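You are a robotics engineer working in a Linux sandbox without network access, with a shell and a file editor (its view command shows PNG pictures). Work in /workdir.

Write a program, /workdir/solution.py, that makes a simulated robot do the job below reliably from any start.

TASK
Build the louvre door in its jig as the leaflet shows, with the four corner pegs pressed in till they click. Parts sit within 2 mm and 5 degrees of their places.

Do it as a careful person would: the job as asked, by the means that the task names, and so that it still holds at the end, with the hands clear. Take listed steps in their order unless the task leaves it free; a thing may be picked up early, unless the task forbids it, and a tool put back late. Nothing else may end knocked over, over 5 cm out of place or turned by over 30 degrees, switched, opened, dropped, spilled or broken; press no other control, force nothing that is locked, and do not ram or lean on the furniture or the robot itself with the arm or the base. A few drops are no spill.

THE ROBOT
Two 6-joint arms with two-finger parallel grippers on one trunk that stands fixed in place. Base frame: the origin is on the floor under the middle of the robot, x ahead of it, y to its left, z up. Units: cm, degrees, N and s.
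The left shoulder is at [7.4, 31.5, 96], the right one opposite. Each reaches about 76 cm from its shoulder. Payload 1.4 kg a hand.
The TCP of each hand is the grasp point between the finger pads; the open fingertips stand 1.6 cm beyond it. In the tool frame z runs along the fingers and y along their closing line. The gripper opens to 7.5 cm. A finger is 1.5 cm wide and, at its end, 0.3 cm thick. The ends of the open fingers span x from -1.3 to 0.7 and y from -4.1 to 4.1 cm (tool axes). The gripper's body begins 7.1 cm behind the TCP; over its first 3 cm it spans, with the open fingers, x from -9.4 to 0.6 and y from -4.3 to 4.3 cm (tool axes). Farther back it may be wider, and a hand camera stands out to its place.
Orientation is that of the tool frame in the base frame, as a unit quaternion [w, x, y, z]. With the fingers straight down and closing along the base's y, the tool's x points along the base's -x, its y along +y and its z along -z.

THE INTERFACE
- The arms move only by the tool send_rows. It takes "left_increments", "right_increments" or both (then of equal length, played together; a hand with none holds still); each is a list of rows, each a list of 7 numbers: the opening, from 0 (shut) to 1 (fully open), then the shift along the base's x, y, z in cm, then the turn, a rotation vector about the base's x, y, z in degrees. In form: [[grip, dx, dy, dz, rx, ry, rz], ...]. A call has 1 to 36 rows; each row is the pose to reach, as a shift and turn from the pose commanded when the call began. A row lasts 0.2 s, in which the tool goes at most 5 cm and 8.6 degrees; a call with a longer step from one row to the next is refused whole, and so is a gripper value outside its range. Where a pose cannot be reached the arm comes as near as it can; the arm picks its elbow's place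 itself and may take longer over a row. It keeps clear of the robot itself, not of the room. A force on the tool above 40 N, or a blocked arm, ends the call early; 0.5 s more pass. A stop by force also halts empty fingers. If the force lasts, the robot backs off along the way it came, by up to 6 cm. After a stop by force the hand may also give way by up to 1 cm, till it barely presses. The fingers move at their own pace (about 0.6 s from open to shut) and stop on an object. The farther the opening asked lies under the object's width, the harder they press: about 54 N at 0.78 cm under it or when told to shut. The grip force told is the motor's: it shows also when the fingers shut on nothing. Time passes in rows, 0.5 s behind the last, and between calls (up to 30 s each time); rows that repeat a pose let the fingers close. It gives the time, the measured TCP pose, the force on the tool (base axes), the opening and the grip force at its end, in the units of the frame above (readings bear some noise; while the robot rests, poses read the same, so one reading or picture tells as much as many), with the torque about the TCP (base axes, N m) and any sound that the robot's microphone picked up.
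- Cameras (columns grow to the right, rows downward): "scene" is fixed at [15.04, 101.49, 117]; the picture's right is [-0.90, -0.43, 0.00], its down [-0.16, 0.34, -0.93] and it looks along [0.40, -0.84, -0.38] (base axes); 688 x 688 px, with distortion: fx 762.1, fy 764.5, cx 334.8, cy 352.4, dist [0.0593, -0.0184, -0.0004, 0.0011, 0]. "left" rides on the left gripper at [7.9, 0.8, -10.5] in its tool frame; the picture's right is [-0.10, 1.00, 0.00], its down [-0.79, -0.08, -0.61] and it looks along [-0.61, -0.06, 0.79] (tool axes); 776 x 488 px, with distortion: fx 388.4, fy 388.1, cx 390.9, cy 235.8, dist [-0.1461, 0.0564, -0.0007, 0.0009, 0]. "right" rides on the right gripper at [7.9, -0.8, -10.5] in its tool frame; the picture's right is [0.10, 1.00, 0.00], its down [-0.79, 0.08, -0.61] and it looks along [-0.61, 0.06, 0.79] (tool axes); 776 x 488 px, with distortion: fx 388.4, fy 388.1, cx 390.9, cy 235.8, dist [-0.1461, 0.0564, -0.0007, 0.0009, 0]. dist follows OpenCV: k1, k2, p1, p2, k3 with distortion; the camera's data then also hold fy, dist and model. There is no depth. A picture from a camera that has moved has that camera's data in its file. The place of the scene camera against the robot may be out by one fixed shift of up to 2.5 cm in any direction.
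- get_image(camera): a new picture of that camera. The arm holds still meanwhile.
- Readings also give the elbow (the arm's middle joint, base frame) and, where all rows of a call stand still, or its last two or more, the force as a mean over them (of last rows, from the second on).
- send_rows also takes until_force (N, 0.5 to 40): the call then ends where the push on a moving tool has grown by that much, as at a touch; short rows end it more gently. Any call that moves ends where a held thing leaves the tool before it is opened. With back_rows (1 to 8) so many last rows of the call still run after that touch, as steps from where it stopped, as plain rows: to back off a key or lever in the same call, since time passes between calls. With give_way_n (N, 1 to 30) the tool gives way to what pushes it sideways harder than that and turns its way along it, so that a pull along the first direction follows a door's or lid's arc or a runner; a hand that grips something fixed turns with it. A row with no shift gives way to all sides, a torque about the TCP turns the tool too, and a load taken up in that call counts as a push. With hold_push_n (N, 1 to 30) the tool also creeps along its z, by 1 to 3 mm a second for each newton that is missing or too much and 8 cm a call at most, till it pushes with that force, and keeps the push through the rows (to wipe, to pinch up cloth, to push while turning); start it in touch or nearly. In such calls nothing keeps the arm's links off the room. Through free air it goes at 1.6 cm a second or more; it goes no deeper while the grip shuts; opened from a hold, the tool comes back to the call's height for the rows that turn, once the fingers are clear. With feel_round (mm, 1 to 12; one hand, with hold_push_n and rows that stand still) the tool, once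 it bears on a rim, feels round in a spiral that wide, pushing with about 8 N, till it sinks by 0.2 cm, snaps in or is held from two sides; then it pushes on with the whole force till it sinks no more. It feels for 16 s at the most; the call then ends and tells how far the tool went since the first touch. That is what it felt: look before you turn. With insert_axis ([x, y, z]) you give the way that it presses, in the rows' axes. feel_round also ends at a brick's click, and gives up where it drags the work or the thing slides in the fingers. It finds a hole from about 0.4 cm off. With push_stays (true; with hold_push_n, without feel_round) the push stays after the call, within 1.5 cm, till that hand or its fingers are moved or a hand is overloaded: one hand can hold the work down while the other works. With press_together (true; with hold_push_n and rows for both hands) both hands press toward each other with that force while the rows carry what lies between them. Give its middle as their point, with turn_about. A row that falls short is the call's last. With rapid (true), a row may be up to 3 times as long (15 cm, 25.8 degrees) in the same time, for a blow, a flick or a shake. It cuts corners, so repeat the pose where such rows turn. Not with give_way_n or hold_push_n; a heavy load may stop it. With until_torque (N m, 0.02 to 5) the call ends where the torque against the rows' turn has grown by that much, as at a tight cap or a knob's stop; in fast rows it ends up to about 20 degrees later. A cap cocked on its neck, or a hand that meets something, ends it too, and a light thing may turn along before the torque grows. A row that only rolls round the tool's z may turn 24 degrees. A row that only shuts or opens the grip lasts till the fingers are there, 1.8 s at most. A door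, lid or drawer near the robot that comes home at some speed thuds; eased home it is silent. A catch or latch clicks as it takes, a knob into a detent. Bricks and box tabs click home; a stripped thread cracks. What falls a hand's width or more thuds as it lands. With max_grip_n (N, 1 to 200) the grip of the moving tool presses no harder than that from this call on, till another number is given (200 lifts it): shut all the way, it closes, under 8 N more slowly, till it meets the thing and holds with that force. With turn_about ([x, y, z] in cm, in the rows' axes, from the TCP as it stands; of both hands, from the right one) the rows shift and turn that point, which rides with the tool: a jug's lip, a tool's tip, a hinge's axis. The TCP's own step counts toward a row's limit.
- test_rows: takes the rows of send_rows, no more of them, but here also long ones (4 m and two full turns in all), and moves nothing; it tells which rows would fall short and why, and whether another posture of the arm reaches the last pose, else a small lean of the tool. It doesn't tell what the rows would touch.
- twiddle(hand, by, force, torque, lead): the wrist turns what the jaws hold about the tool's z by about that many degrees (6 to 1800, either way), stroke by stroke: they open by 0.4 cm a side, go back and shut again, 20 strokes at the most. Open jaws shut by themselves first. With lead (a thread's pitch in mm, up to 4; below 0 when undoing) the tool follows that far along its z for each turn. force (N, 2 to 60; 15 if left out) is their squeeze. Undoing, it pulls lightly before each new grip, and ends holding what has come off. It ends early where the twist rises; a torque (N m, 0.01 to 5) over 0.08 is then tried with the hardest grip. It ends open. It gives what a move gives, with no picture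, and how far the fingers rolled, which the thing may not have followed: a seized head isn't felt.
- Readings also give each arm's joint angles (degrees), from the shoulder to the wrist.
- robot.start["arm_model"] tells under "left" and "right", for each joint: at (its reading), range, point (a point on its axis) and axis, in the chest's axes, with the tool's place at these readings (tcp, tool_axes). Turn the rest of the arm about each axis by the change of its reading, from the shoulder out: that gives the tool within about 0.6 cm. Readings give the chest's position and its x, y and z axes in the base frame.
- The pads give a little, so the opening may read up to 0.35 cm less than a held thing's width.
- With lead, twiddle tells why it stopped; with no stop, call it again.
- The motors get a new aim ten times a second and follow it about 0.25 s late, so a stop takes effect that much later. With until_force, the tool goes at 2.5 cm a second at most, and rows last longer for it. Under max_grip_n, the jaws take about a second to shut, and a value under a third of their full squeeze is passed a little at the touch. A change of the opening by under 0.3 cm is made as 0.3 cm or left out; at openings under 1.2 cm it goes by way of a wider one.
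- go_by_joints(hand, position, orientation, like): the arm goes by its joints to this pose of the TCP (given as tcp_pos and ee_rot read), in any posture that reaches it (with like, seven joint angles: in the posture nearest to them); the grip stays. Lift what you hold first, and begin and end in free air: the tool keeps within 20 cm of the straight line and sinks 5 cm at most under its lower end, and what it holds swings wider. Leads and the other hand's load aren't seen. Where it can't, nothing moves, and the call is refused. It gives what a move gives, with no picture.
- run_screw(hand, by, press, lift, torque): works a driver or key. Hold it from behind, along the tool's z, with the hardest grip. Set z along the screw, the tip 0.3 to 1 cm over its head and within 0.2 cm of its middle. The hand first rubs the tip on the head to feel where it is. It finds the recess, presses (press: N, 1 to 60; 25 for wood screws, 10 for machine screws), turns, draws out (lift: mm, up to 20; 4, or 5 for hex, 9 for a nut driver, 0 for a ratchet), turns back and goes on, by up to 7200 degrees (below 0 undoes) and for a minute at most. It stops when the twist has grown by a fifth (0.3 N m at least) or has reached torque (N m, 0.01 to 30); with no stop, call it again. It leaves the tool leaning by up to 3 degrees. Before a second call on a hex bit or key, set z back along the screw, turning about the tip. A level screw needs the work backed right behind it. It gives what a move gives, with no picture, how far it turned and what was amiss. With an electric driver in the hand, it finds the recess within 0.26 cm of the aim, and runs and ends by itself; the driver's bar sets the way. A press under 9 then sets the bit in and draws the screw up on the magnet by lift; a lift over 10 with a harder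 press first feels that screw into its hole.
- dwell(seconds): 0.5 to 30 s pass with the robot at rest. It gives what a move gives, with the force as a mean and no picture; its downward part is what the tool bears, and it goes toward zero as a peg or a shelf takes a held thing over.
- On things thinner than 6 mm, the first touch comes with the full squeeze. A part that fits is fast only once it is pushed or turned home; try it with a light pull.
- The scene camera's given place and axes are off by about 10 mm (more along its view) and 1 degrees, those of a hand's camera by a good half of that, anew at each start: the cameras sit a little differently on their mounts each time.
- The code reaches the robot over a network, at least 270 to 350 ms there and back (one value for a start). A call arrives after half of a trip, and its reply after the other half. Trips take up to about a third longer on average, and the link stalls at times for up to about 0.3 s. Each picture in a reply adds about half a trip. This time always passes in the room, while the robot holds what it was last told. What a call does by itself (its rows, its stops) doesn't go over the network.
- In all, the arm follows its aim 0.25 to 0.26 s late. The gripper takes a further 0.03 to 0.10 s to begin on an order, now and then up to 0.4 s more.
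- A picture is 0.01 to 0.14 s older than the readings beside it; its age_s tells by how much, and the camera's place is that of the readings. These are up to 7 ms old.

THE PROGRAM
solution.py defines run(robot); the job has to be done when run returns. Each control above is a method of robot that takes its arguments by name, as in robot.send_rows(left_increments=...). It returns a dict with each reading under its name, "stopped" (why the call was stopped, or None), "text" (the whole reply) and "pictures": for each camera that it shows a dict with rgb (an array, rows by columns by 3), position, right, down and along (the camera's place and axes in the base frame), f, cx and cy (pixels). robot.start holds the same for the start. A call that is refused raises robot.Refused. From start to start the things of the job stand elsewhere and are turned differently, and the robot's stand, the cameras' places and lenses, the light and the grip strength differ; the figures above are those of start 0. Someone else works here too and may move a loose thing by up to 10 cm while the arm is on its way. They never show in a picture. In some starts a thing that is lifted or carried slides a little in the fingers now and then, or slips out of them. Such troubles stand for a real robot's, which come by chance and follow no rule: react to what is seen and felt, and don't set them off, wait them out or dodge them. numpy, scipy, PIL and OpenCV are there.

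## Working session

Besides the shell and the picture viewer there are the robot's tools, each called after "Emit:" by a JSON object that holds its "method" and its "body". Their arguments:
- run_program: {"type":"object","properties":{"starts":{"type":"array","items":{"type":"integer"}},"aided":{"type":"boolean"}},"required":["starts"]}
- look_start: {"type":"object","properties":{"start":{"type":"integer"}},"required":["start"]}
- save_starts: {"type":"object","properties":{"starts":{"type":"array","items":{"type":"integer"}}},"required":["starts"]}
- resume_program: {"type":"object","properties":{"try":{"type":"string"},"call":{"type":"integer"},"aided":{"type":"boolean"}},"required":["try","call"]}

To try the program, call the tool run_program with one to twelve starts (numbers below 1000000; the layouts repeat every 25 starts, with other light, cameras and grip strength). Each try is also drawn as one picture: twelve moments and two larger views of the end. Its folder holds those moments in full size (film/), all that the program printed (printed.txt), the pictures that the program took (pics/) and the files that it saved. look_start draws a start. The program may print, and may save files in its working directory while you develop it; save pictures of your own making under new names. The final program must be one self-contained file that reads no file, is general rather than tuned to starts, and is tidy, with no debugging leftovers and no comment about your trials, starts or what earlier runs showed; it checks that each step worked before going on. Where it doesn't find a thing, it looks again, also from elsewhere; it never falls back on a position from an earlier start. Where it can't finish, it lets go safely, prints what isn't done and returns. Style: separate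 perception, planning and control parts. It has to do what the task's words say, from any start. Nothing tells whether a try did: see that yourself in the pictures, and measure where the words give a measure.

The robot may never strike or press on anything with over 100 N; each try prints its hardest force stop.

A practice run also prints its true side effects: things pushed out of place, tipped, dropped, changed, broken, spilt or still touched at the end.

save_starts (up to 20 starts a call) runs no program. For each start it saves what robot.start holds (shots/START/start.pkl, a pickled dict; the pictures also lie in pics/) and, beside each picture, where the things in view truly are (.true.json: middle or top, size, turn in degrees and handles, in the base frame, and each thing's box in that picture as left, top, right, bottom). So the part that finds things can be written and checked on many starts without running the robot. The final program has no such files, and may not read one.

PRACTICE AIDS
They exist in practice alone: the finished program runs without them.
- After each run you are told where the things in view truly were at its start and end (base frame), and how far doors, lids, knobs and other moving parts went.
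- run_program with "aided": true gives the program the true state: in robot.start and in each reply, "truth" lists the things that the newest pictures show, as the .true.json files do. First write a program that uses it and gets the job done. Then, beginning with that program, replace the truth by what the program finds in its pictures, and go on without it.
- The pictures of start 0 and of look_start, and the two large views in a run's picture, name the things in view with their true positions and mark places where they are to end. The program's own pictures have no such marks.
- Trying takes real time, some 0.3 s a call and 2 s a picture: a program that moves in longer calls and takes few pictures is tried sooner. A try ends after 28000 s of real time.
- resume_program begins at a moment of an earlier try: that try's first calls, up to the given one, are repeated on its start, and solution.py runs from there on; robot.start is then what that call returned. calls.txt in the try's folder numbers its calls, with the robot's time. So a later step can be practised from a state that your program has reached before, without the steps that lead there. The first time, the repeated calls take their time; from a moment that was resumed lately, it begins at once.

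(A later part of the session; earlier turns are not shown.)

```bash
cd /workdir; cat src/k_job.py src/i_scout.py
```

```text
# ======================================================================================
# The job
# ======================================================================================

class Job:
    def __init__(self, robot):
        self.rig = Rig(robot)
        self.scene, self.scout = self.rig.scene, Scout(self.rig)
        self.handler = Handler(self.rig, self.scout)

    def keep_jig_in_reach(self, seat):
        goal = working_place(self.scene, self.scout.first_jig, seat)
        if jig_miss(self.scene.jig, goal) > 1.6:
            self.handler.shift_jig(goal)

    def fetch(self, seat):
        """Take up a part for this seat."""
        plan = plan_next(self.scene, seat)
        if plan is None:
            self.scout.survey_anew(seat.kind)
            plan = plan_next(self.scene, seat)
        if plan is None:
            raise Trouble(f"there is no {seat.kind.name} in reach")
        LOG("==", seat.name, plan.hand, "cost", round(plan.cost, 1), "to seat" if plan.seat else "to hand" if plan.target is None else "to rest", plan.part.pose[:3, 3], "roll", plan.roll, "held", plan.held[:3, 3], plan.held[:3, 0])  # dev
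        self.handler.pick(plan)

    def looks_at(self, seat, view):
        """This picture, if any, and then more of them from round the seat; a slat must not be seen edge-on."""
        hand = view.hand if view else HANDS[int((self.scene.jig @ seat.pose)[1, 3] < 0)]
        yield from [view] if view and seat.kind is not SLAT else []
        for yaw, pitch in ((-65, -8), (-110, 0), (-40, -15)) if seat.kind is SLAT else ((-40, 15), (-85, 15), (0, 15)):
            yield self.rig.look_at(hand, (self.scene.jig @ seat.pose)[:3, 3], 20 if seat.kind is PEG else 26, yaw * SIDE[hand], pitch)

    def inspect(self, seat, first_view=None):
        """See how the part in this seat sits; one that has gone astray counts as loose again."""
        scene, kind, amiss = self.scene, seat.kind, []
        for view in self.looks_at(seat, first_view):
            jig = scene.sight_jig(view) if view is first_view else self.scout.sight_jig(view)
            fit = None if jig is None else scene.sight_in_seat(view, jig, seat)
            LOG(f"  RESULT {seat.name} v{view.number}", fit and (fit.count, round(fit.share, 2), to_twist(inverse(seat.turned_like(seat.nominal, fit.pose)) @ fit.pose), round(seat.height_of(fit.pose), 2)))  # dev
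            if fit and seat.height_of(fit.pose) < 0.25:
                return seat.note(fit.pose)
            amiss += [fit] if fit else []
            if len(amiss) > 1 and amiss[0].share + amiss[1].share > 1.4:
                break
        seat.taken, seat.presses = None, 0
        if not amiss:
            raise Lost(kind, (scene.jig @ seat.pose)[:3, 3])
        fit = max(amiss, key=lambda fit: fit.merit)
        scene.add(Part(kind, scene.jig @ fit.pose, fit.cov))
        raise Trouble(f"the {seat.name} does not sit right")

    def advance(self, seat, sure):
        """Do the next thing that this seat needs."""
        self.keep_jig_in_reach(seat)
        if seat.taken is None:
            if self.scene.load is None:
                self.fetch(seat)
            if self.scene.load.target is None:
                self.handler.hand_over(seat)
            elif self.scene.load.seat is None:
                self.handler.relay(sure)
            else:
                self.inspect(seat, self.handler.insert(sure))
                seat.done = seat.kind is not PEG
        elif seat.kind is PEG:
            view, clicked = self.handler.press(seat.taken[:3, 3] + (0, 0, PegShape.HALF))
            seat.presses += 1
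            self.inspect(seat, view)
            seat.done = clicked or seat.presses > 1 and seat.taken[2, 3] < 2.2
        else:
            self.inspect(seat)
            seat.done = True

    def fill(self, seat):
        """Work on this seat till its part is home; what goes wrong is cleared up and tried anew."""
        troubles = 0
        for _ in range(20):
            if seat.done:
                return
            try:
                try:
                    self.advance(seat, sure=troubles > 0)
                except Trouble:
                    if self.scene.load:
                        self.handler.check_load()
                    raise
            except Lost as lost:
                LOG("LOST", lost, lost.near)  # dev
                self.scout.search(lost.kind, lost.near)
            except Trouble as trouble:
                LOG("TROUBLE", trouble)  # dev
                troubles += 1
                if troubles > 5:
                    raise
        raise Trouble(f"the {seat.name} is not in")

    def review(self, step):
        """Look over the parts of a step once more; those that this picture does not bear out count as not done."""
        scene = self.scene
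        hand = min(self.rig.busy, default="left")
        view = self.rig.look_at(hand, scene.jig[:3, 3] - (2, 0, 0), 32, -20 * SIDE[hand], 10)
        jig = scene.sight_jig(view)
        for seat in step:
            fit = None if jig is None else scene.sight_in_seat(view, jig, seat)
            LOG(f"  review {seat.name} v{view.number}", fit and (fit.count, round(fit.share, 2), round(seat.height_of(fit.pose), 2)))  # dev
            seat.done = fit is not None and seat.height_of(fit.pose) < 0.3

    def build(self):
        if self.scout.first_jig is None:  # dev
            self.scout.calibrate()
            for hand in ("right", "left"):
                self.scout.survey(hand)
        for step in self.scene.steps:
            if all(seat.done for seat in step) and step is not self.scene.steps[-1]: continue  # dev
            for seat in step:
                if not seat.done: checkpoint(self)  # dev
                self.fill(seat)
            if step[0].kind is not PEG:
                self.review(step)
                for seat in step:
                    self.fill(seat)

    def finish(self):
        """Put down what is still held, and take the hands away."""
        with contextlib.suppress(Trouble):
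            if self.scene.load:
                self.handler.put_back()
        with contextlib.suppress(Trouble):
            if self.scene.load:
                self.handler.lay_down(spare_place(self.scene, self.scene.load))
        for hand in HANDS:
            with contextlib.suppress(Trouble):
                self.rig.park(hand)


def run(robot):
    job = Job(robot)
    try:
        job.build()
    except Trouble as trouble:
        print(f"Stopped: {trouble}.")
    finally:
        job.finish()
    undone = [seat.name for seat in job.scene.seats if not seat.done]
    print("Not done: " + ", ".join(undone) if undone else "The louvre door is built.")


# ======================================================================================
# Control: both arms, and looking round with them
# ======================================================================================

class Rig:
    """The two arms over the bench; only one of them works at a time."""

    def __init__(self, robot):
        self.scene = Scene(Calibration())
        self.arms = {hand: Arm(robot, hand, self.scene.calibration) for hand in HANDS}
        self.busy = set(HANDS)

    def carried(self, hand):
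        load = self.scene.load
        return load.points if load and load.hand == hand else None

    def go(self, hand, tool, opening=NARROW):
        """Bring a hand to this pose, with the other one out of the way."""
        self.park(OTHER[hand])
        self.busy.add(hand)
        self.arms[hand].travel(tool, self.scene.obstacles(), self.carried(hand), opening)
        return self.arms[hand]

    def park(self, hand):
        if hand in self.busy:
            tool = shift(26, 48 * SIDE[hand], 96) @ pointing(20 * SIDE[hand], 10)
            self.arms[hand].travel(tool, self.scene.obstacles(), self.carried(hand), NARROW)
            self.busy.remove(hand)

    def look_at(self, hand, target, distance, yaw, pitch=0.0, roll=0.0):
        obstacles = self.scene.obstacles()
        for tool in viewpoints(target, distance, yaw, pitch, roll):
            if tool[2, 3] > 81 and joint_room(backward(hand, tool)) > 0 and self.arms[hand].reaches(tool) \
                    and clearance(tool, NARROW, obstacles, self.carried(hand)) > 2.5:
                return self.go(hand, tool).look()
        raise Trouble("no place to look from")


# How each kind of part is laid out for the job: the kinds that look alike, their rolls, the heights of their tops.
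LAID_OUT = {
    "right": [((RAIL, LEFT_STILE, RIGHT_STILE), (0,), (77.7, 76.8)), ((TRAY,), (0,), (75.9,))],
    "left": [((STRIP,), (0, 180, 40, -40), (76.9, 76, 75)), ((SLAT,), (0,), (77.7,))],
}
# Where to look for them: the place from the jig, the distance, yaw and pitch.
STATIONS = {
    "right": ((-15, -22, 34, 0), (0, -22, 34, 0), (14, -22, 34, 0, 10), (14, -45, 34, 0, 10),
              (0, -45, 34, 0), (-15, -45, 34, 0), (0, -36, 32, 80), (0, -22, 28, 80, 10)),
    "left": ((-10, 32, 34, 0), (6, 32, 34, 0), (0, 44, 32, -80), (0, 25, 30, -80)),
}


PEG_STATIONS = ((-15, -27, 26, 0), (-4, -27, 26, 0), (7, -27, 26, 0), (17, -27, 26, 0, 10), (17, -48, 26, 0, 10),
                (7, -48, 26, 0), (-4, -48, 26, 0), (-15, -48, 26, 0), (-14, -40, 26, 80), (-14, -24, 26, 80))


class Scout:
    """Finds things by looking round with the hands' cameras."""

    def __init__(self, rig):
        self.rig, self.scene = rig, rig.scene
        self.first_jig, self.lost_at = None, {}

    def calibrate(self):
        """Find the cameras on the hands, the jig, and the errors of both arms."""
        for hand, arm in self.rig.arms.items():
            wide = (arm.robot.start["pictures"][hand], arm.width)
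            self.rig.park(hand)
            arm.find_camera([wide, (arm.look().picture, arm.width)])
        self.find_jig()
        self.scene.keep_off_leaflet()
        for hand in ("right", "left"):
            side = SIDE[hand]
            for x, y, distance, yaw, pitch, roll in ((-4, 0, 30, -25, 10, 0), (-5, 4, 27, -90, 10, -20), (4, 4, 25, -85, 20, 30),
                                                     (-3, 0, 26, 10, 30, 0), (-8, 6, 24, 40, -5, 0)):
                target = self.scene.jig[:3, 3] + (x, y * side, 0)
                view = self.rig.look_at(hand, target, distance, yaw * side, pitch, roll * side)
                jig = self.scene.sight_jig(view)
                if jig is None:
                    self.find_jig(hand)
                else:
                    self.scene.weigh_corners(view, jig)
        if self.scene.red_at_foot < 0:
            self.scene.calibration.state[-1] += 180
        self.first_jig = self.scene.jig

    def find_jig(self, hand=None):
        """Look for the jig from high up: with this hand where it last was, then all over the bench's middle."""
        places = [(hand, *self.scene.jig[:2, 3] - (3, 0))] if hand else []
        for by, x, y in places + [("right", 44, 2), ("left", 40, 10), ("right", 32, -10), ("left", 52, 20), ("right", 52, -15)]:
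            view = self.rig.look_at(by, (x, y, JIG_FLOOR), 36, -25 * SIDE[by], 5)
            if self.scene.find_jig(view, [self.scene.jig] if hand else []) is not None:
                return
        raise Trouble("the jig was not found")

    def sight_jig(self, view, least_share=0.5):
        """The jig's pose as this picture shows it; if it isn't there, it is looked for and the step has to begin anew."""
        jig = self.scene.sight_jig(view, least_share)
        if jig is None:
            self.find_jig(view.hand)
            raise Trouble("the jig had to be found anew")
        return jig

    def pictures(self, hand, stations):
        views = []
        for x, y, *how in stations:
            with contextlib.suppress(Trouble):
                views.append(self.rig.look_at(hand, (max(x, 26 if abs(how[1]) < 45 else 20), y, 76), *how))
        return views

    def survey(self, hand):
        """Note the parts that lie on this hand's side of the jig."""
        x0, y0 = self.first_jig[:2, 3]
        views = self.pictures(hand, [(x0 + x, y0 + y, *how) for x, y, *how in STATIONS[hand]])
        for kinds, rolls, heights in LAID_OUT[hand]:
            self.scene.discover(views, kinds, rolls, heights)

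    def survey_pegs(self):
        """Pegs are small and have the bench's colour: look from low down."""
        x0, y0 = self.first_jig[:2, 3]
        views = self.pictures("right", [(x0 + x, y0 + y, *how) for x, y, *how in PEG_STATIONS])
        self.confirm("right", PEG, self.scene.candidates(views, (PEG,), (0,), (75.4,)))

    def confirm(self, hand, kind, guesses):
        """Look closely at the likeliest of these readings of missing parts; notes and gives those that are borne out."""
        scene, checked, found = self.scene, [], []
        for guess in scene.best_of(guesses):
            sure = sum(part.share > 0.72 and part.looks > 1 for part in checked)
            if sure >= scene.missing(kind) or len(checked) >= scene.missing(kind) + 4:
                break
            if guess.looks and guess.merit > -8 and not any(map(guess.overlaps, checked)):
                across = heading(guess.pose) % 180 - 90
                stations = [(19, yaw * SIDE[hand], -5) for yaw in (15, -60)] if kind is PEG else \
                    [(27, across + yaw, pitch) for yaw, pitch in ((25, -10), (-25, 10))]
                close = self.pictures(hand, [(*guess.pose[:2, 3], *how) for how in stations])
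                checked.append(scene.reconsider(guess, close))
                LOG("   close", kind.name, guess.pose[:3, 3], round(guess.share, 2), round(guess.merit), "->", checked[-1].pose[:3, 3], checked[-1].pose[:3, 0], round(checked[-1].share, 2), round(checked[-1].merit), [v.number for v in close])  # dev
        for part in scene.best_of(checked):
            if part.share > kind.least_share + 0.1 * (kind is not PEG):
                scene.add(part)
                found.append(part)
        return found

    def survey_anew(self, kind):
        """Forget where the loose parts of this kind were seen, and look for them again."""
        self.scene.parts = [part for part in self.scene.parts if part.kind is not kind]
        if kind is PEG:
            self.survey_pegs()
        else:
            self.survey("left" if kind in (SLAT, STRIP) else "right")
        if kind in self.lost_at and not self.scene.known(kind):
            self.search(kind, self.lost_at[kind])

    def search(self, kind, near):
        """Look for a part of this kind round the place where it last was; it may lie in any way, on anything."""
        x, y = self.lost_at[kind] = near[:2]
        hand = HANDS[int(y < 0)]
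        for stations in (((0, 0, 30, 0), (0, 0, 28, -70 * SIDE[hand], 10), (0, 0, 24, -30 * SIDE[hand], 15)),
                         ((-9, 9, 30, 0), (9, 9, 30, 0), (9, -9, 30, 0), (-9, -9, 30, 0), (0, 0, 36, 20 * SIDE[hand]))):
            views = self.pictures(hand, [(x + dx, y + dy, *how) for dx, dy, *how in stations])
            if found := self.confirm(hand, kind, self.scene.strays(views, kind)):
                for part in found:
                    part.sought = True
                return
```

```bash
cd /workdir; cat src/f_planning.py
```

```text
# ======================================================================================
# Planning: clearances, routes, viewpoints
# ======================================================================================

HOVER, DRAW_BACK = 4.5, 10.0
FINGERTIPS = shift(z=FINGER_TIP)
UNDER_CHEST = CHEST + CHEST.moved(shift(z=-4.5))


def pointing(yaw=0.0, pitch=0.0, roll=0.0):
    """Fingers down with the camera on the -x side; a positive pitch lowers the camera's side."""
    return turn(z=yaw) @ turn(x=roll) @ turn(y=180 - pitch)


@functools.cache
def gripper_cloud(opening):
    """Balls that cover the gripper, its camera and the wrist: x, y, z and radius, in the tool frame."""
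    balls = []
    along, rear, thick = np.array(FINGER_SECTIONS)[::-1].T
    for z in (1.6, 1.1, 0.6, 0.0, -0.6, -1.2, -2, -3, -4, -5, -6.1):
        back, out = np.interp(z, along, rear), np.interp(z, along, thick)
        balls += [(x, side * (opening / 2 + y), z, 0.05 * (FINGER_TIP - z))
                  for x in np.linspace(back, FINGER_FRONT, 4) for y in (0, out) for side in BOTH]
    balls += [(x, y, z, 0.7) for x in (0.4, -3, -6, -9.2) for y in (-4.2, 0, 4.2) for z in (-7.2, -10)]
    balls += [(-4.4, 0, -13, 3.6), (-4.4, 0, -17, 5.5), (1, 0, -12, 1.0), (4.5, 0, -11.5, 1.2), (8.3, 0, -11, 2.1)]
    return np.array(balls)


def gripper_blocks(opening):
    """Boxes that cover the gripper, its camera and the wrist, in the tool frame."""
    blocks = Blocks.box((-9.6, -4.8, -22), (1, 4.8, -6.1)) + Blocks.box((0, -2, -13.5), (10.5, 2, -9))
    along, rear, thick = np.array(FINGER_SECTIONS)[::-1].T
    for side, z in itertools.product(BOTH, np.arange(-6.1, 1, 1.1)):
        blocks += Blocks.box((np.interp(z, along, rear), side * opening / 2, z),
                             (FINGER_FRONT, side * (opening / 2 + np.interp(z, along, thick)), z + 1.1))
    return blocks


def clearance(tool, opening, obstacles, load=None):
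    """The least gap between the obstacles and the gripper, or the points that it carries."""
    balls = gripper_cloud(round(opening, 1))
    if load is not None:
        balls = np.vstack([balls, np.c_[load, np.zeros(len(load))]])
    return (obstacles.near(tool[:3, 3], 26).distance(apply(tool, balls[:, :3])) - balls[:, 3]).min()


def working_gap(scene, hand, tool, opening, obstacles):
    """The clearance at a pose that is come to from above; the robot keeps off its chest by what its motors read."""
    gap = clearance(tool, opening, obstacles)
    if gap > 0 and clearance(tool, opening, UNDER_CHEST) < 4:
        return min(gap, clearance(scene.calibration.as_read(hand, tool), opening, UNDER_CHEST) - 0.8)
    return gap


def joint_path(hand, stations, step=3.5, swing=6.0):
    """Tool poses, one to a row, that pass through these joint angles."""
    path = []
    for start, end in zip(stations, stations[1:]):
        probes = [forward(hand, joints) for joints in np.linspace(start, end, 7)]
        moves = np.array([to_twist(inverse(a) @ b) for a, b in zip(probes, probes[1:])])
        rows = 6 * max(np.linalg.norm(moves[:, :3], axis=1).max() / step,
                       np.linalg.norm(moves[:, 3:], axis=1).max() / swing)
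        path += [forward(hand, joints) for joints in np.linspace(start, end, int(rows) + 2)[1:]]
    return path


def routes(hand, start, end):
    """Ways from one pose to another, from the shortest to the widest."""
    def raised(tool, height, inward):
        joints = backward(hand, shift(z=height) @ tool)
        joints += np.array([0, -1, 1, 0, 0, 0]) * (inward + max(0, 28 - joints[2]) / 2)
        return np.clip(joints, JOINT_LOW + 2, JOINT_HIGH - 2)

    first, last = backward(hand, start), backward(hand, end)
    yield joint_path(hand, [first, last])
    for height, inward in ((2, 0), (4, 0), (7, 0), (5, 6), (10, 0), (10, 10), (14, 20)):
        yield joint_path(hand, [first, raised(start, height, inward), raised(end, height, inward), last])


def viewpoints(target, distance, yaw, pitch=0.0, roll=0.0):
    """Tool poses whose camera sees the target above the fingertips, from the wanted one outward."""
    options = sorted(itertools.product(range(0, -181, -15), BOTH, range(-30, 51, 5), (1, 0.85, 0.7, 1.2)),
                     key=lambda o: (o[0] / 35) ** 2 + ((o[2] - pitch) / 15) ** 2 + ((o[3] - 1) / 0.2) ** 2)
    for aside, side, dip, share in options:
        eye_line = shift(*(share * distance * rot(y=-22) @ (0, 0, -1) - (7.9, 0, -10.5)))
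        yield pose(target) @ pointing(yaw + side * aside, dip, roll) @ eye_line


# ======================================================================================
# Planning: how to take a part so that it can be put where it is wanted
# ======================================================================================

@dataclasses.dataclass
class Plan:
    cost: float
    hand: str
    part: Part
    held: np.ndarray        # the part's pose in the tool frame
    width: float
    opening: float
    roll: float             # of the fingers against the part, as they meet it
    target: np.ndarray = None  # the part's pose in the jig's frame; none if it is to be handed over
    seat: Seat = None       # none if the part is only to be laid down
    has_slid: bool = False

    @property
    def points(self):
        return apply(self.held, np.vstack([self.part.kind.corners, self.part.kind.shape.points[::3]]))


def rest_frames(part):
    """Frames in the part whose z points up and whose y crosses it, each with the half width and the half height."""
    length, width, depth = part.kind.size
    if part.kind is not PEG:
        quarter = max(range(4), key=lambda k: (part.pose @ turn(x=90 * k))[2, 2] + 0.3 * (k == 0))
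        return [(part.pose @ turn(x=90 * quarter) @ end, *((depth, width) if quarter % 2 else (width, depth)))
                for end in END_FOR_END]
    if abs(part.pose[2, 0]) > 0.7:
        return [(pose(part.pose[:3, 3], rot(z=yaw)), width, length) for yaw in range(0, 360, 15)]
    lying = part.pose @ turn(x=np.degrees(np.arctan2(-part.pose[2, 1], part.pose[2, 2])))
    return [(lying @ turn(z=yaw), length if yaw % 180 else width, depth) for yaw in range(0, 360, 90)]


def grip_choices(kind, width, height, for_seat):
    """The pitches, the slants (roll and yaw) and the shifts along the part with which it may be met.

    A slat or a peg may be met at a slant; it turns square to the fingers as they shut.
    A lying peg is stood up by taking it with the hand leaning one way, and leaning the hand the other way.
    """
    pitches, square = range(-40, 41, 5), [(0, 0)]
    if kind is not PEG:
        rolls = (0, 10, -10, 20, -20, 27, -27, 33, -33) if width < 0.4 else (0,)
        if kind is SLAT and width > 0.4:
            return () if for_seat else pitches, [(0, 0), (6, 0), (-6, 0)], (0, -1.5, -3, -6, -9, 1.2, 3.5)
        return pitches, [(roll, 0) for roll in rolls], (0, -1.5, -3, -4.5, 1.2)
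    if height > 1:
        return pitches, square, (0,)
    if for_seat:
        return (37, 41, 45) if width < 1 else (), square, (0.45,)
    if width > 1:
        return (*range(-30, 43, 6), 45, 48), [(0, 0), (0, 12), (0, -12)], (0,)
    return pitches, list(itertools.product((0, 12, -12), (0, 25, -25))), (0, 0.8, -0.8)


def grips(part, seat):
    """Ways to take the part from above, for this seat or for none.

    Each entry is one pose of the part in the shut fingers, with its width and the ways to come by it: cost, tool pose, roll.
    """
    kind, for_seat = part.kind, seat is not None
    for frame, width, height in rest_frames(part):
        pitches, slants, changes = grip_choices(kind, width, height, for_seat)
        lowest = max(height - (seat or kind).grip_depth, 0.03 - height)
        ground = frame[2, 3] - height - (width * abs(frame[2, 1]) if kind is STRIP else 0)
        pivot = frame @ shift(z=0 if kind is PEG else (lowest + height) / 2)
        swings = np.array([pivot @ turn(z=yaw) @ turn(x=roll) @ inverse(pivot) for roll, yaw in slants])
        tips = np.array([(x, y * (width + 0.7), FINGER_TIP, 1) for x in (FINGER_FRONT, FINGER_REAR) for y in BOTH])
        for pitch, change in itertools.product(pitches, changes):
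            corner = max(FINGER_FRONT * np.sin(np.radians(pitch)), FINGER_REAR * np.sin(np.radians(pitch)))
            ahead = 0.85 * np.sin(np.radians(pitch)) if kind is PEG and width > 1 else -kind.grip_offset
            square = frame @ shift(ahead - change, 0, lowest + corner) @ pointing(0, pitch) @ inverse(FINGERTIPS)
            tools = swings @ square
            tools[:, 2, 3] += np.maximum(0, ground + 0.03 - (tools[:, 2] @ tips.T).min(1))
            cost = ((pitch + 5) / 20) ** 2 + (change / min(1.5, kind.size[0] / 2.5)) ** 2
            if kind is PEG and width > 1:  # taken by its ends, a peg that leans on something tips up
                cost += 1 + (part.pose[2, 0] / 0.09) ** 2
            if kind is PEG and for_seat and height < 1:
                cost = (45 - pitch) / 8
            yield inverse(square) @ part.pose, 2 * width, cost + np.abs(slants) @ (1 / 4, 1 / 6), tools, np.array(slants)[:, 0]


def reach_costs(calibration, hand, tools):
    """The cost of working near the joints' limits at these poses and just above them."""
    room = np.minimum(calibration.room(hand, tools), calibration.room(hand, shift(z=3) @ tools))
    stretch = np.linalg.norm(tools[..., :3, 3] - arm_base(hand), axis=-1) / 300
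    return np.where((room > 3) & (tools[..., 2, 2] < -0.5), (np.maximum(14 - room, 0) / 5) ** 2 + stretch, np.inf)


def gap_cost(gap):
    return np.inf if gap < 0.02 else 8 * max(0, 0.45 - gap)


def picks(scene, part, hand, seat, obstacles):
    """For each pose of the part in the shut fingers, the best way to come by it; the plans have no target yet."""
    for hold, width, costs, tools, rolls in grips(part, seat):
        costs, best = costs + reach_costs(scene.calibration, hand, tools), None
        for failed in scene.failed_grips:
            costs += 4 * np.exp(-np.square((tools - failed) / (0.35, 0.35, 0.35, 3)).sum((1, 2)))
        for k in np.argsort(costs):
            if costs[k] >= (best.cost if best else np.inf):
                break
            gaps = [(working_gap(scene, hand, tools[k], width + 2 * margin, obstacles), margin) for margin in (0.7, 0.5, 0.3)]
            gap, margin = max(gaps, key=lambda entry: min(entry[0] + 0.1, entry[1]))
            if (cost := costs[k] + gap_cost(gap)) < (best.cost if best else np.inf):
                best = Plan(cost, hand, part, inverse(tools[k]) @ part.pose, width, width + 2 * margin, rolls[k])
        if best:
            yield best, hold


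def best_delivery(scene, hand, options, targets, extras, seat, obstacles, limit=np.inf):
    """The best of these ways to take a part, with the best of these poses in the jig's frame to bring it to; or None."""
    if not options:
        return None
    best, places = None, np.array(targets)[None] @ inverse(np.array([hold for _, hold in options]))[:, None]
    total = reach_costs(scene.calibration, hand, scene.jig @ places) / (2 if seat else 1)
    total += np.array([plan.cost for plan, _ in options])[:, None] + extras
    for k, t in np.transpose(np.unravel_index(np.argsort(total, None)[:3000], total.shape)):
        plan = options[k][0]
        if total[k, t] >= limit:
            break
        gap = working_gap(scene, hand, scene.jig @ places[k, t], plan.width + 0.6, obstacles)
        cost = total[k, t] + gap_cost(gap + 0.8 * (plan.part.kind is SLAT))
        if seat and cost < limit:
            cost += reach_costs(scene.calibration, hand, scene.jig @ seat.stations(places[k, t])[:2]).max()
        if cost < limit:
            best, limit = dataclasses.replace(plan, cost=cost, target=targets[t], seat=seat), cost
    return best


def best_plan(scene, part, targets, extras=0, seat=None, without=()):
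    """The best way to move a part to one of these poses in the jig's frame with one grip, or None."""
    obstacles, best = scene.obstacles(part, *without), None
    for hand in HANDS:
        options = list(picks(scene, part, hand, seat, obstacles))
        best = best_delivery(scene, hand, options, targets, extras, seat, obstacles, best.cost if best else np.inf) or best
    return best


def plan_to_seat(scene, part, seat, without=()):
    """The camera comes very low when a lying peg is taken for its seat; only over the jig is that known to be safe.

    A strip that leans on its dowels can be held by a corner only.
    """
    risk = 12 * (part.kind is PEG and not scene.over_jig(part.pose))
    risk += 10 * (part.kind is STRIP and tilt(part.pose) > 20)
    return best_plan(scene, part, seat.poses, risk, seat, without)


def meeting_costs(calibration, hand, tools):
    """The cost of meeting the other hand at these poses, from straight behind them and with the wrist on its own side."""
    room = np.minimum(calibration.room(hand, tools), calibration.room(hand, tools @ shift(z=-DRAW_BACK)))
    wrists = tools[:, :3, 3] - tools[:, :3, :3] @ WRIST_TO_TCP
    fine = (room > 6) & (wrists[:, 1] * SIDE[hand] > 7) & (wrists[:, 0] > 24) & (wrists[:, 2] > 92)
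    return np.where(fine, (np.maximum(25 - room, 0) / 12) ** 2 + (1 + tools[:, 2, 2]) / 2, np.inf)


def plan_hand_over(scene, load, seat):
    """The other hand's plan to take a held part over in the air and bring it to this seat, or None."""
    kind, taker, giver = load.part.kind, OTHER[load.hand], gripper_blocks(load.width + 1.6)
    places = np.tile(np.eye(4), (12000, 1, 1))
    places[:, :3, :3] = Rotation.random(len(places), random_state=0).as_matrix()
    places[:, :3, 3] = RANDOM.uniform((32, -5, 94), (44, 5, 100), (len(places), 3))
    giving = meeting_costs(scene.calibration, load.hand, places @ inverse(load.held))
    places, giving, options = places[giving < np.inf], giving[giving < np.inf], []
    for (grip, width, costs, _, _), same in itertools.product(grips(Part(kind, np.eye(4), None), seat), kind.symmetries[::2]):
        hold = grip @ same
        gap = min(clearance(load.held @ inverse(hold) @ shift(z=-back), width + 1.8, giver) for back in (0, 2, HOVER))
        if costs[0] < 5 and gap > 0.5 and len(places):
            total = costs[0] + giving + meeting_costs(scene.calibration, taker, places @ inverse(hold)) + max(0, 1.5 - gap)
            options.append((Plan(total.min(), taker, Part(kind, places[total.argmin()], None), hold, width, width + 1.8, 0), hold))
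    return best_delivery(scene, taker, options, seat.poses, 0, seat, scene.obstacles(load.part))


def plans_by_hand_over(scene, part, seat):
    """Ways to take a part so that the other hand can take it over."""
    for hand in HANDS:
        options = sorted(picks(scene, part, hand, None, scene.obstacles(part)), key=lambda option: option[0].cost)
        for plan, hold in options[:12:4]:
            if onward := plan_hand_over(scene, dataclasses.replace(plan, held=hold), seat):
                yield dataclasses.replace(plan, cost=plan.cost + onward.cost + 3)
                break


def spare_place(scene, load):
    """A place to put down a part that can't go back to where it was taken: where the first slat or the first stile lay."""
    kind = load.part.kind
    if kind is SLAT:
        places = [scene.vacated[SLAT]]
    else:
        first, place = next(iter(scene.vacated.items()))
        places = [level(place, place[2, 3] - first.size[2] - kind.shape.points[:, 2].min()) @ shift(x) @ turn(z=yaw)
                  for x in (-5, 0, 5) for yaw in (0, 15, -15)]
    places = np.array([place @ same for place in places for same in kind.symmetries])
    return places[np.argmin(reach_costs(scene.calibration, load.hand, places @ inverse(load.held)))]


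def resting_places(kind):
    """Where a part can be laid down on the jig's panel for a new grip."""
    if kind is PEG:
        return [shift(x, y, PANEL + PegShape.RADIUS) @ turn(z=yaw)
                for x in (-6, -2, 2, 6) for y in (-3.5, 0, 3.5) for yaw in range(0, 180, 30)]
    if kind in (RAIL, LEFT_STILE, RIGHT_STILE):
        return [shift(x, y, PANEL + kind.size[2]) @ end
                for x in (0, 1.5, -1.5) for y in (0, 3.5, -3.5) for end in END_FOR_END[:3 - len(kind.symmetries)]]
    return []


def ways_on(scene, seat):
    """The poses in which a part for this seat can be laid down, and the cost of the way on from each of them."""
    kind, others = seat.kind, scene.known(seat.kind)
    obstacles, ways = scene.obstacles(*others), []
    for place in resting_places(kind):
        resting = Part(kind, scene.jig @ place, None)
        if obstacles.distance(apply(shift(z=0.5) @ resting.pose, kind.corners)).min() > 0.35 \
                and (plan := plan_to_seat(scene, resting, seat, others)):
            ways += [(place @ same, plan.cost + 1.2) for same in kind.symmetries]
    return zip(*ways) if ways else ((), ())


def plan_next(scene, seat):
    """The next move for this seat; a part that lies on the jig comes first, since it is in the way."""
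    parts = scene.known(seat.kind)
    return plan_move(scene, seat, [part for part in parts if scene.over_jig(part.pose)]) or plan_move(scene, seat, parts)


def plan_move(scene, seat, parts):
    """The cheapest move that brings one of these parts to this seat, or on its way there."""
    for pushed_aside in ((), parts) if seat.kind is PEG else ((),):
        plans = [plan for part in parts if (plan := plan_to_seat(scene, part, seat, pushed_aside))]
        if parts and min((plan.cost for plan in plans), default=np.inf) > (6 if seat.kind is PEG else 2):
            targets, onward = ways_on(scene, seat)
            plans += [plan for part in parts if targets and (plan := best_plan(scene, part, targets, onward, None, pushed_aside))]
        if seat.kind is not PEG and min((plan.cost for plan in plans), default=np.inf) > 9:
            plans += [plan for part in parts[:3] for plan in plans_by_hand_over(scene, part, seat)]
        if plans:
            return min(plans, key=lambda plan: plan.cost)
    return None


def centred(kind, held):
    """A part's pose in the tool frame once the fingers have shut on it."""
    across = max(held[:3, :3].T, key=lambda axis: abs(axis[1]))
    if kind is PEG and abs(held[1, 0]) < 0.7:
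        across = np.cross(held[:3, 0], np.cross((0, 1, 0), held[:3, 0]))
    swing = Rotation.align_vectors([(0, 1, 0)], [across * np.sign(across[1])])[0].as_matrix()
    square = shift(z=1) @ pose(matrix=swing) @ shift(z=-1) @ held
    return shift(y=-square[1, 3]) @ square


# ======================================================================================
# Planning: pressing, and shifting the jig
# ======================================================================================

def press_poses(scene, point):
    """Hands and tool poses in the jig's frame, best first, whose shut fingertips bear on this point of it."""
    options = list(itertools.product(range(0, 360, 15), range(0, 46, 5)))
    tools = np.array([shift(*point) @ pointing(yaw, pitch) @ inverse(FINGERTIPS) for yaw, pitch in options])
    costs = [((np.array(options)[:, 1] - 5) / 12) ** 2 + reach_costs(scene.calibration, hand, scene.jig @ tools)
             + reach_costs(scene.calibration, hand, shift(z=-4) @ scene.jig @ tools) for hand in HANDS]
    obstacles = scene.obstacles()
    for h, k in np.transpose(np.unravel_index(np.argsort(costs, None), np.shape(costs))):
        if costs[h][k] < np.inf and working_gap(scene, HANDS[h], shift(z=2) @ scene.jig @ tools[k], 0, obstacles) > 1.2:
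            yield HANDS[h], tools[k]


def jig_handles(scene):
    """Where the jig can be held: frames in it whose y crosses the handle at the fingertips, and the handle's width."""
    stiles, rails, _, _, strips = scene.steps
    handles = [(shift(15.19 * end, 9.3 * side, 0.2) @ turn(z=90), 1.19) for end in BOTH for side in BOTH]
    handles += [(seat.taken @ shift(x, 0, 0.2), 3.6) for seat in stiles if seat.taken is not None for x in (-7, 0)]
    handles += [(seat.taken @ shift(z=z), 3.6) for seat in rails if seat.taken is not None for z in (-0.3, 0.5)]
    return [(frame @ end, width) for frame, width in handles for end in END_FOR_END]


def working_place(scene, first_jig, seat):
    """The nearest place for the jig at which the arms reach this seat, and it can't tip over the bench's edge.

    Where the red corners are the far ones, the slats lean away from the robot: the jig is set askew for them.
    """
    x, y = scene.jig[:2, 3]
    square = 180 * round(heading(scene.jig) / 180)
    if square and seat.kind is SLAT:
        return shift(40.5, first_jig[1, 3] + 0.5, JIG_FLOOR) @ turn(z=square + 24)
    nearest, farthest = 36.7, min(39.8 + abs(y) / 3, 38 + 0.38 * abs(abs(y) - 9.7))
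    if seat.kind in (SLAT, STRIP) or seat.kind is PEG and (scene.jig @ seat.pose)[0, 3] < x:
        nearest = max([nearest, first_jig[0, 3] - 9] + [tray.pose[0, 3] - 9 for tray in scene.known(TRAY)])
    if seat.kind in (SLAT, STRIP):
        nearest, farthest = max(nearest, 39.6 * (seat.kind is SLAT)), 44
    return shift(max(min(x, farthest), nearest), y, JIG_FLOOR) @ turn(z=square + np.clip(heading(scene.jig) - square, -4, 4))


def jig_miss(place, goal):
    corners = [(16 * end, 13 * side, 0) for end in BOTH for side in BOTH]
    return np.linalg.norm(apply(place, corners) - apply(goal, corners), axis=1).max()


def plan_haul(scene, goal, hands):
    """The stroke that brings the jig nearest to the goal: hand, tool pose in the jig's frame, opening, last tool pose."""
    obstacles, strokes = scene.obstacles(), []
    for (frame, width), pitch, share in itertools.product(jig_handles(scene), (0, -15, 15, 30), (1, 0.55)):
        tool = frame @ shift(z=0.012 * abs(pitch)) @ pointing(0, pitch) @ inverse(FINGERTIPS)
        start, end = scene.jig @ tool, between(scene.jig, goal, share) @ tool
        lever, way = np.cross((0, 0, 1), (start - scene.jig)[:3, 3]), (end - start)[:3, 3]
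        slide = np.linalg.solve(np.eye(3) + np.outer(lever, lever) / 15 ** 2, way)
        yaw = np.degrees(lever @ slide / 15 ** 2)
        miss = jig_miss(shift(*slide) @ scene.jig @ turn(z=yaw), goal)
        strokes += [(miss + abs(pitch) / 40 - frame[2, 3] * (frame[2, 3] < 1.5) / 5
                     + reach_costs(scene.calibration, hand, np.array([start, end])).sum() / 3, hand, tool, width, end)
                    for hand in hands]
    for cost, hand, tool, width, end in sorted(strokes, key=lambda stroke: stroke[0]):
        for margin in (0.6, 0.25):
            if cost < np.inf and working_gap(scene, hand, scene.jig @ tool, width + 2 * margin, obstacles) > 0.05 \
                    and working_gap(scene, hand, end, width + 2 * margin, scene.fixtures) > 0.5:
                return hand, tool, width + 2 * margin, end
    raise Trouble("the jig cannot be held anywhere")
```

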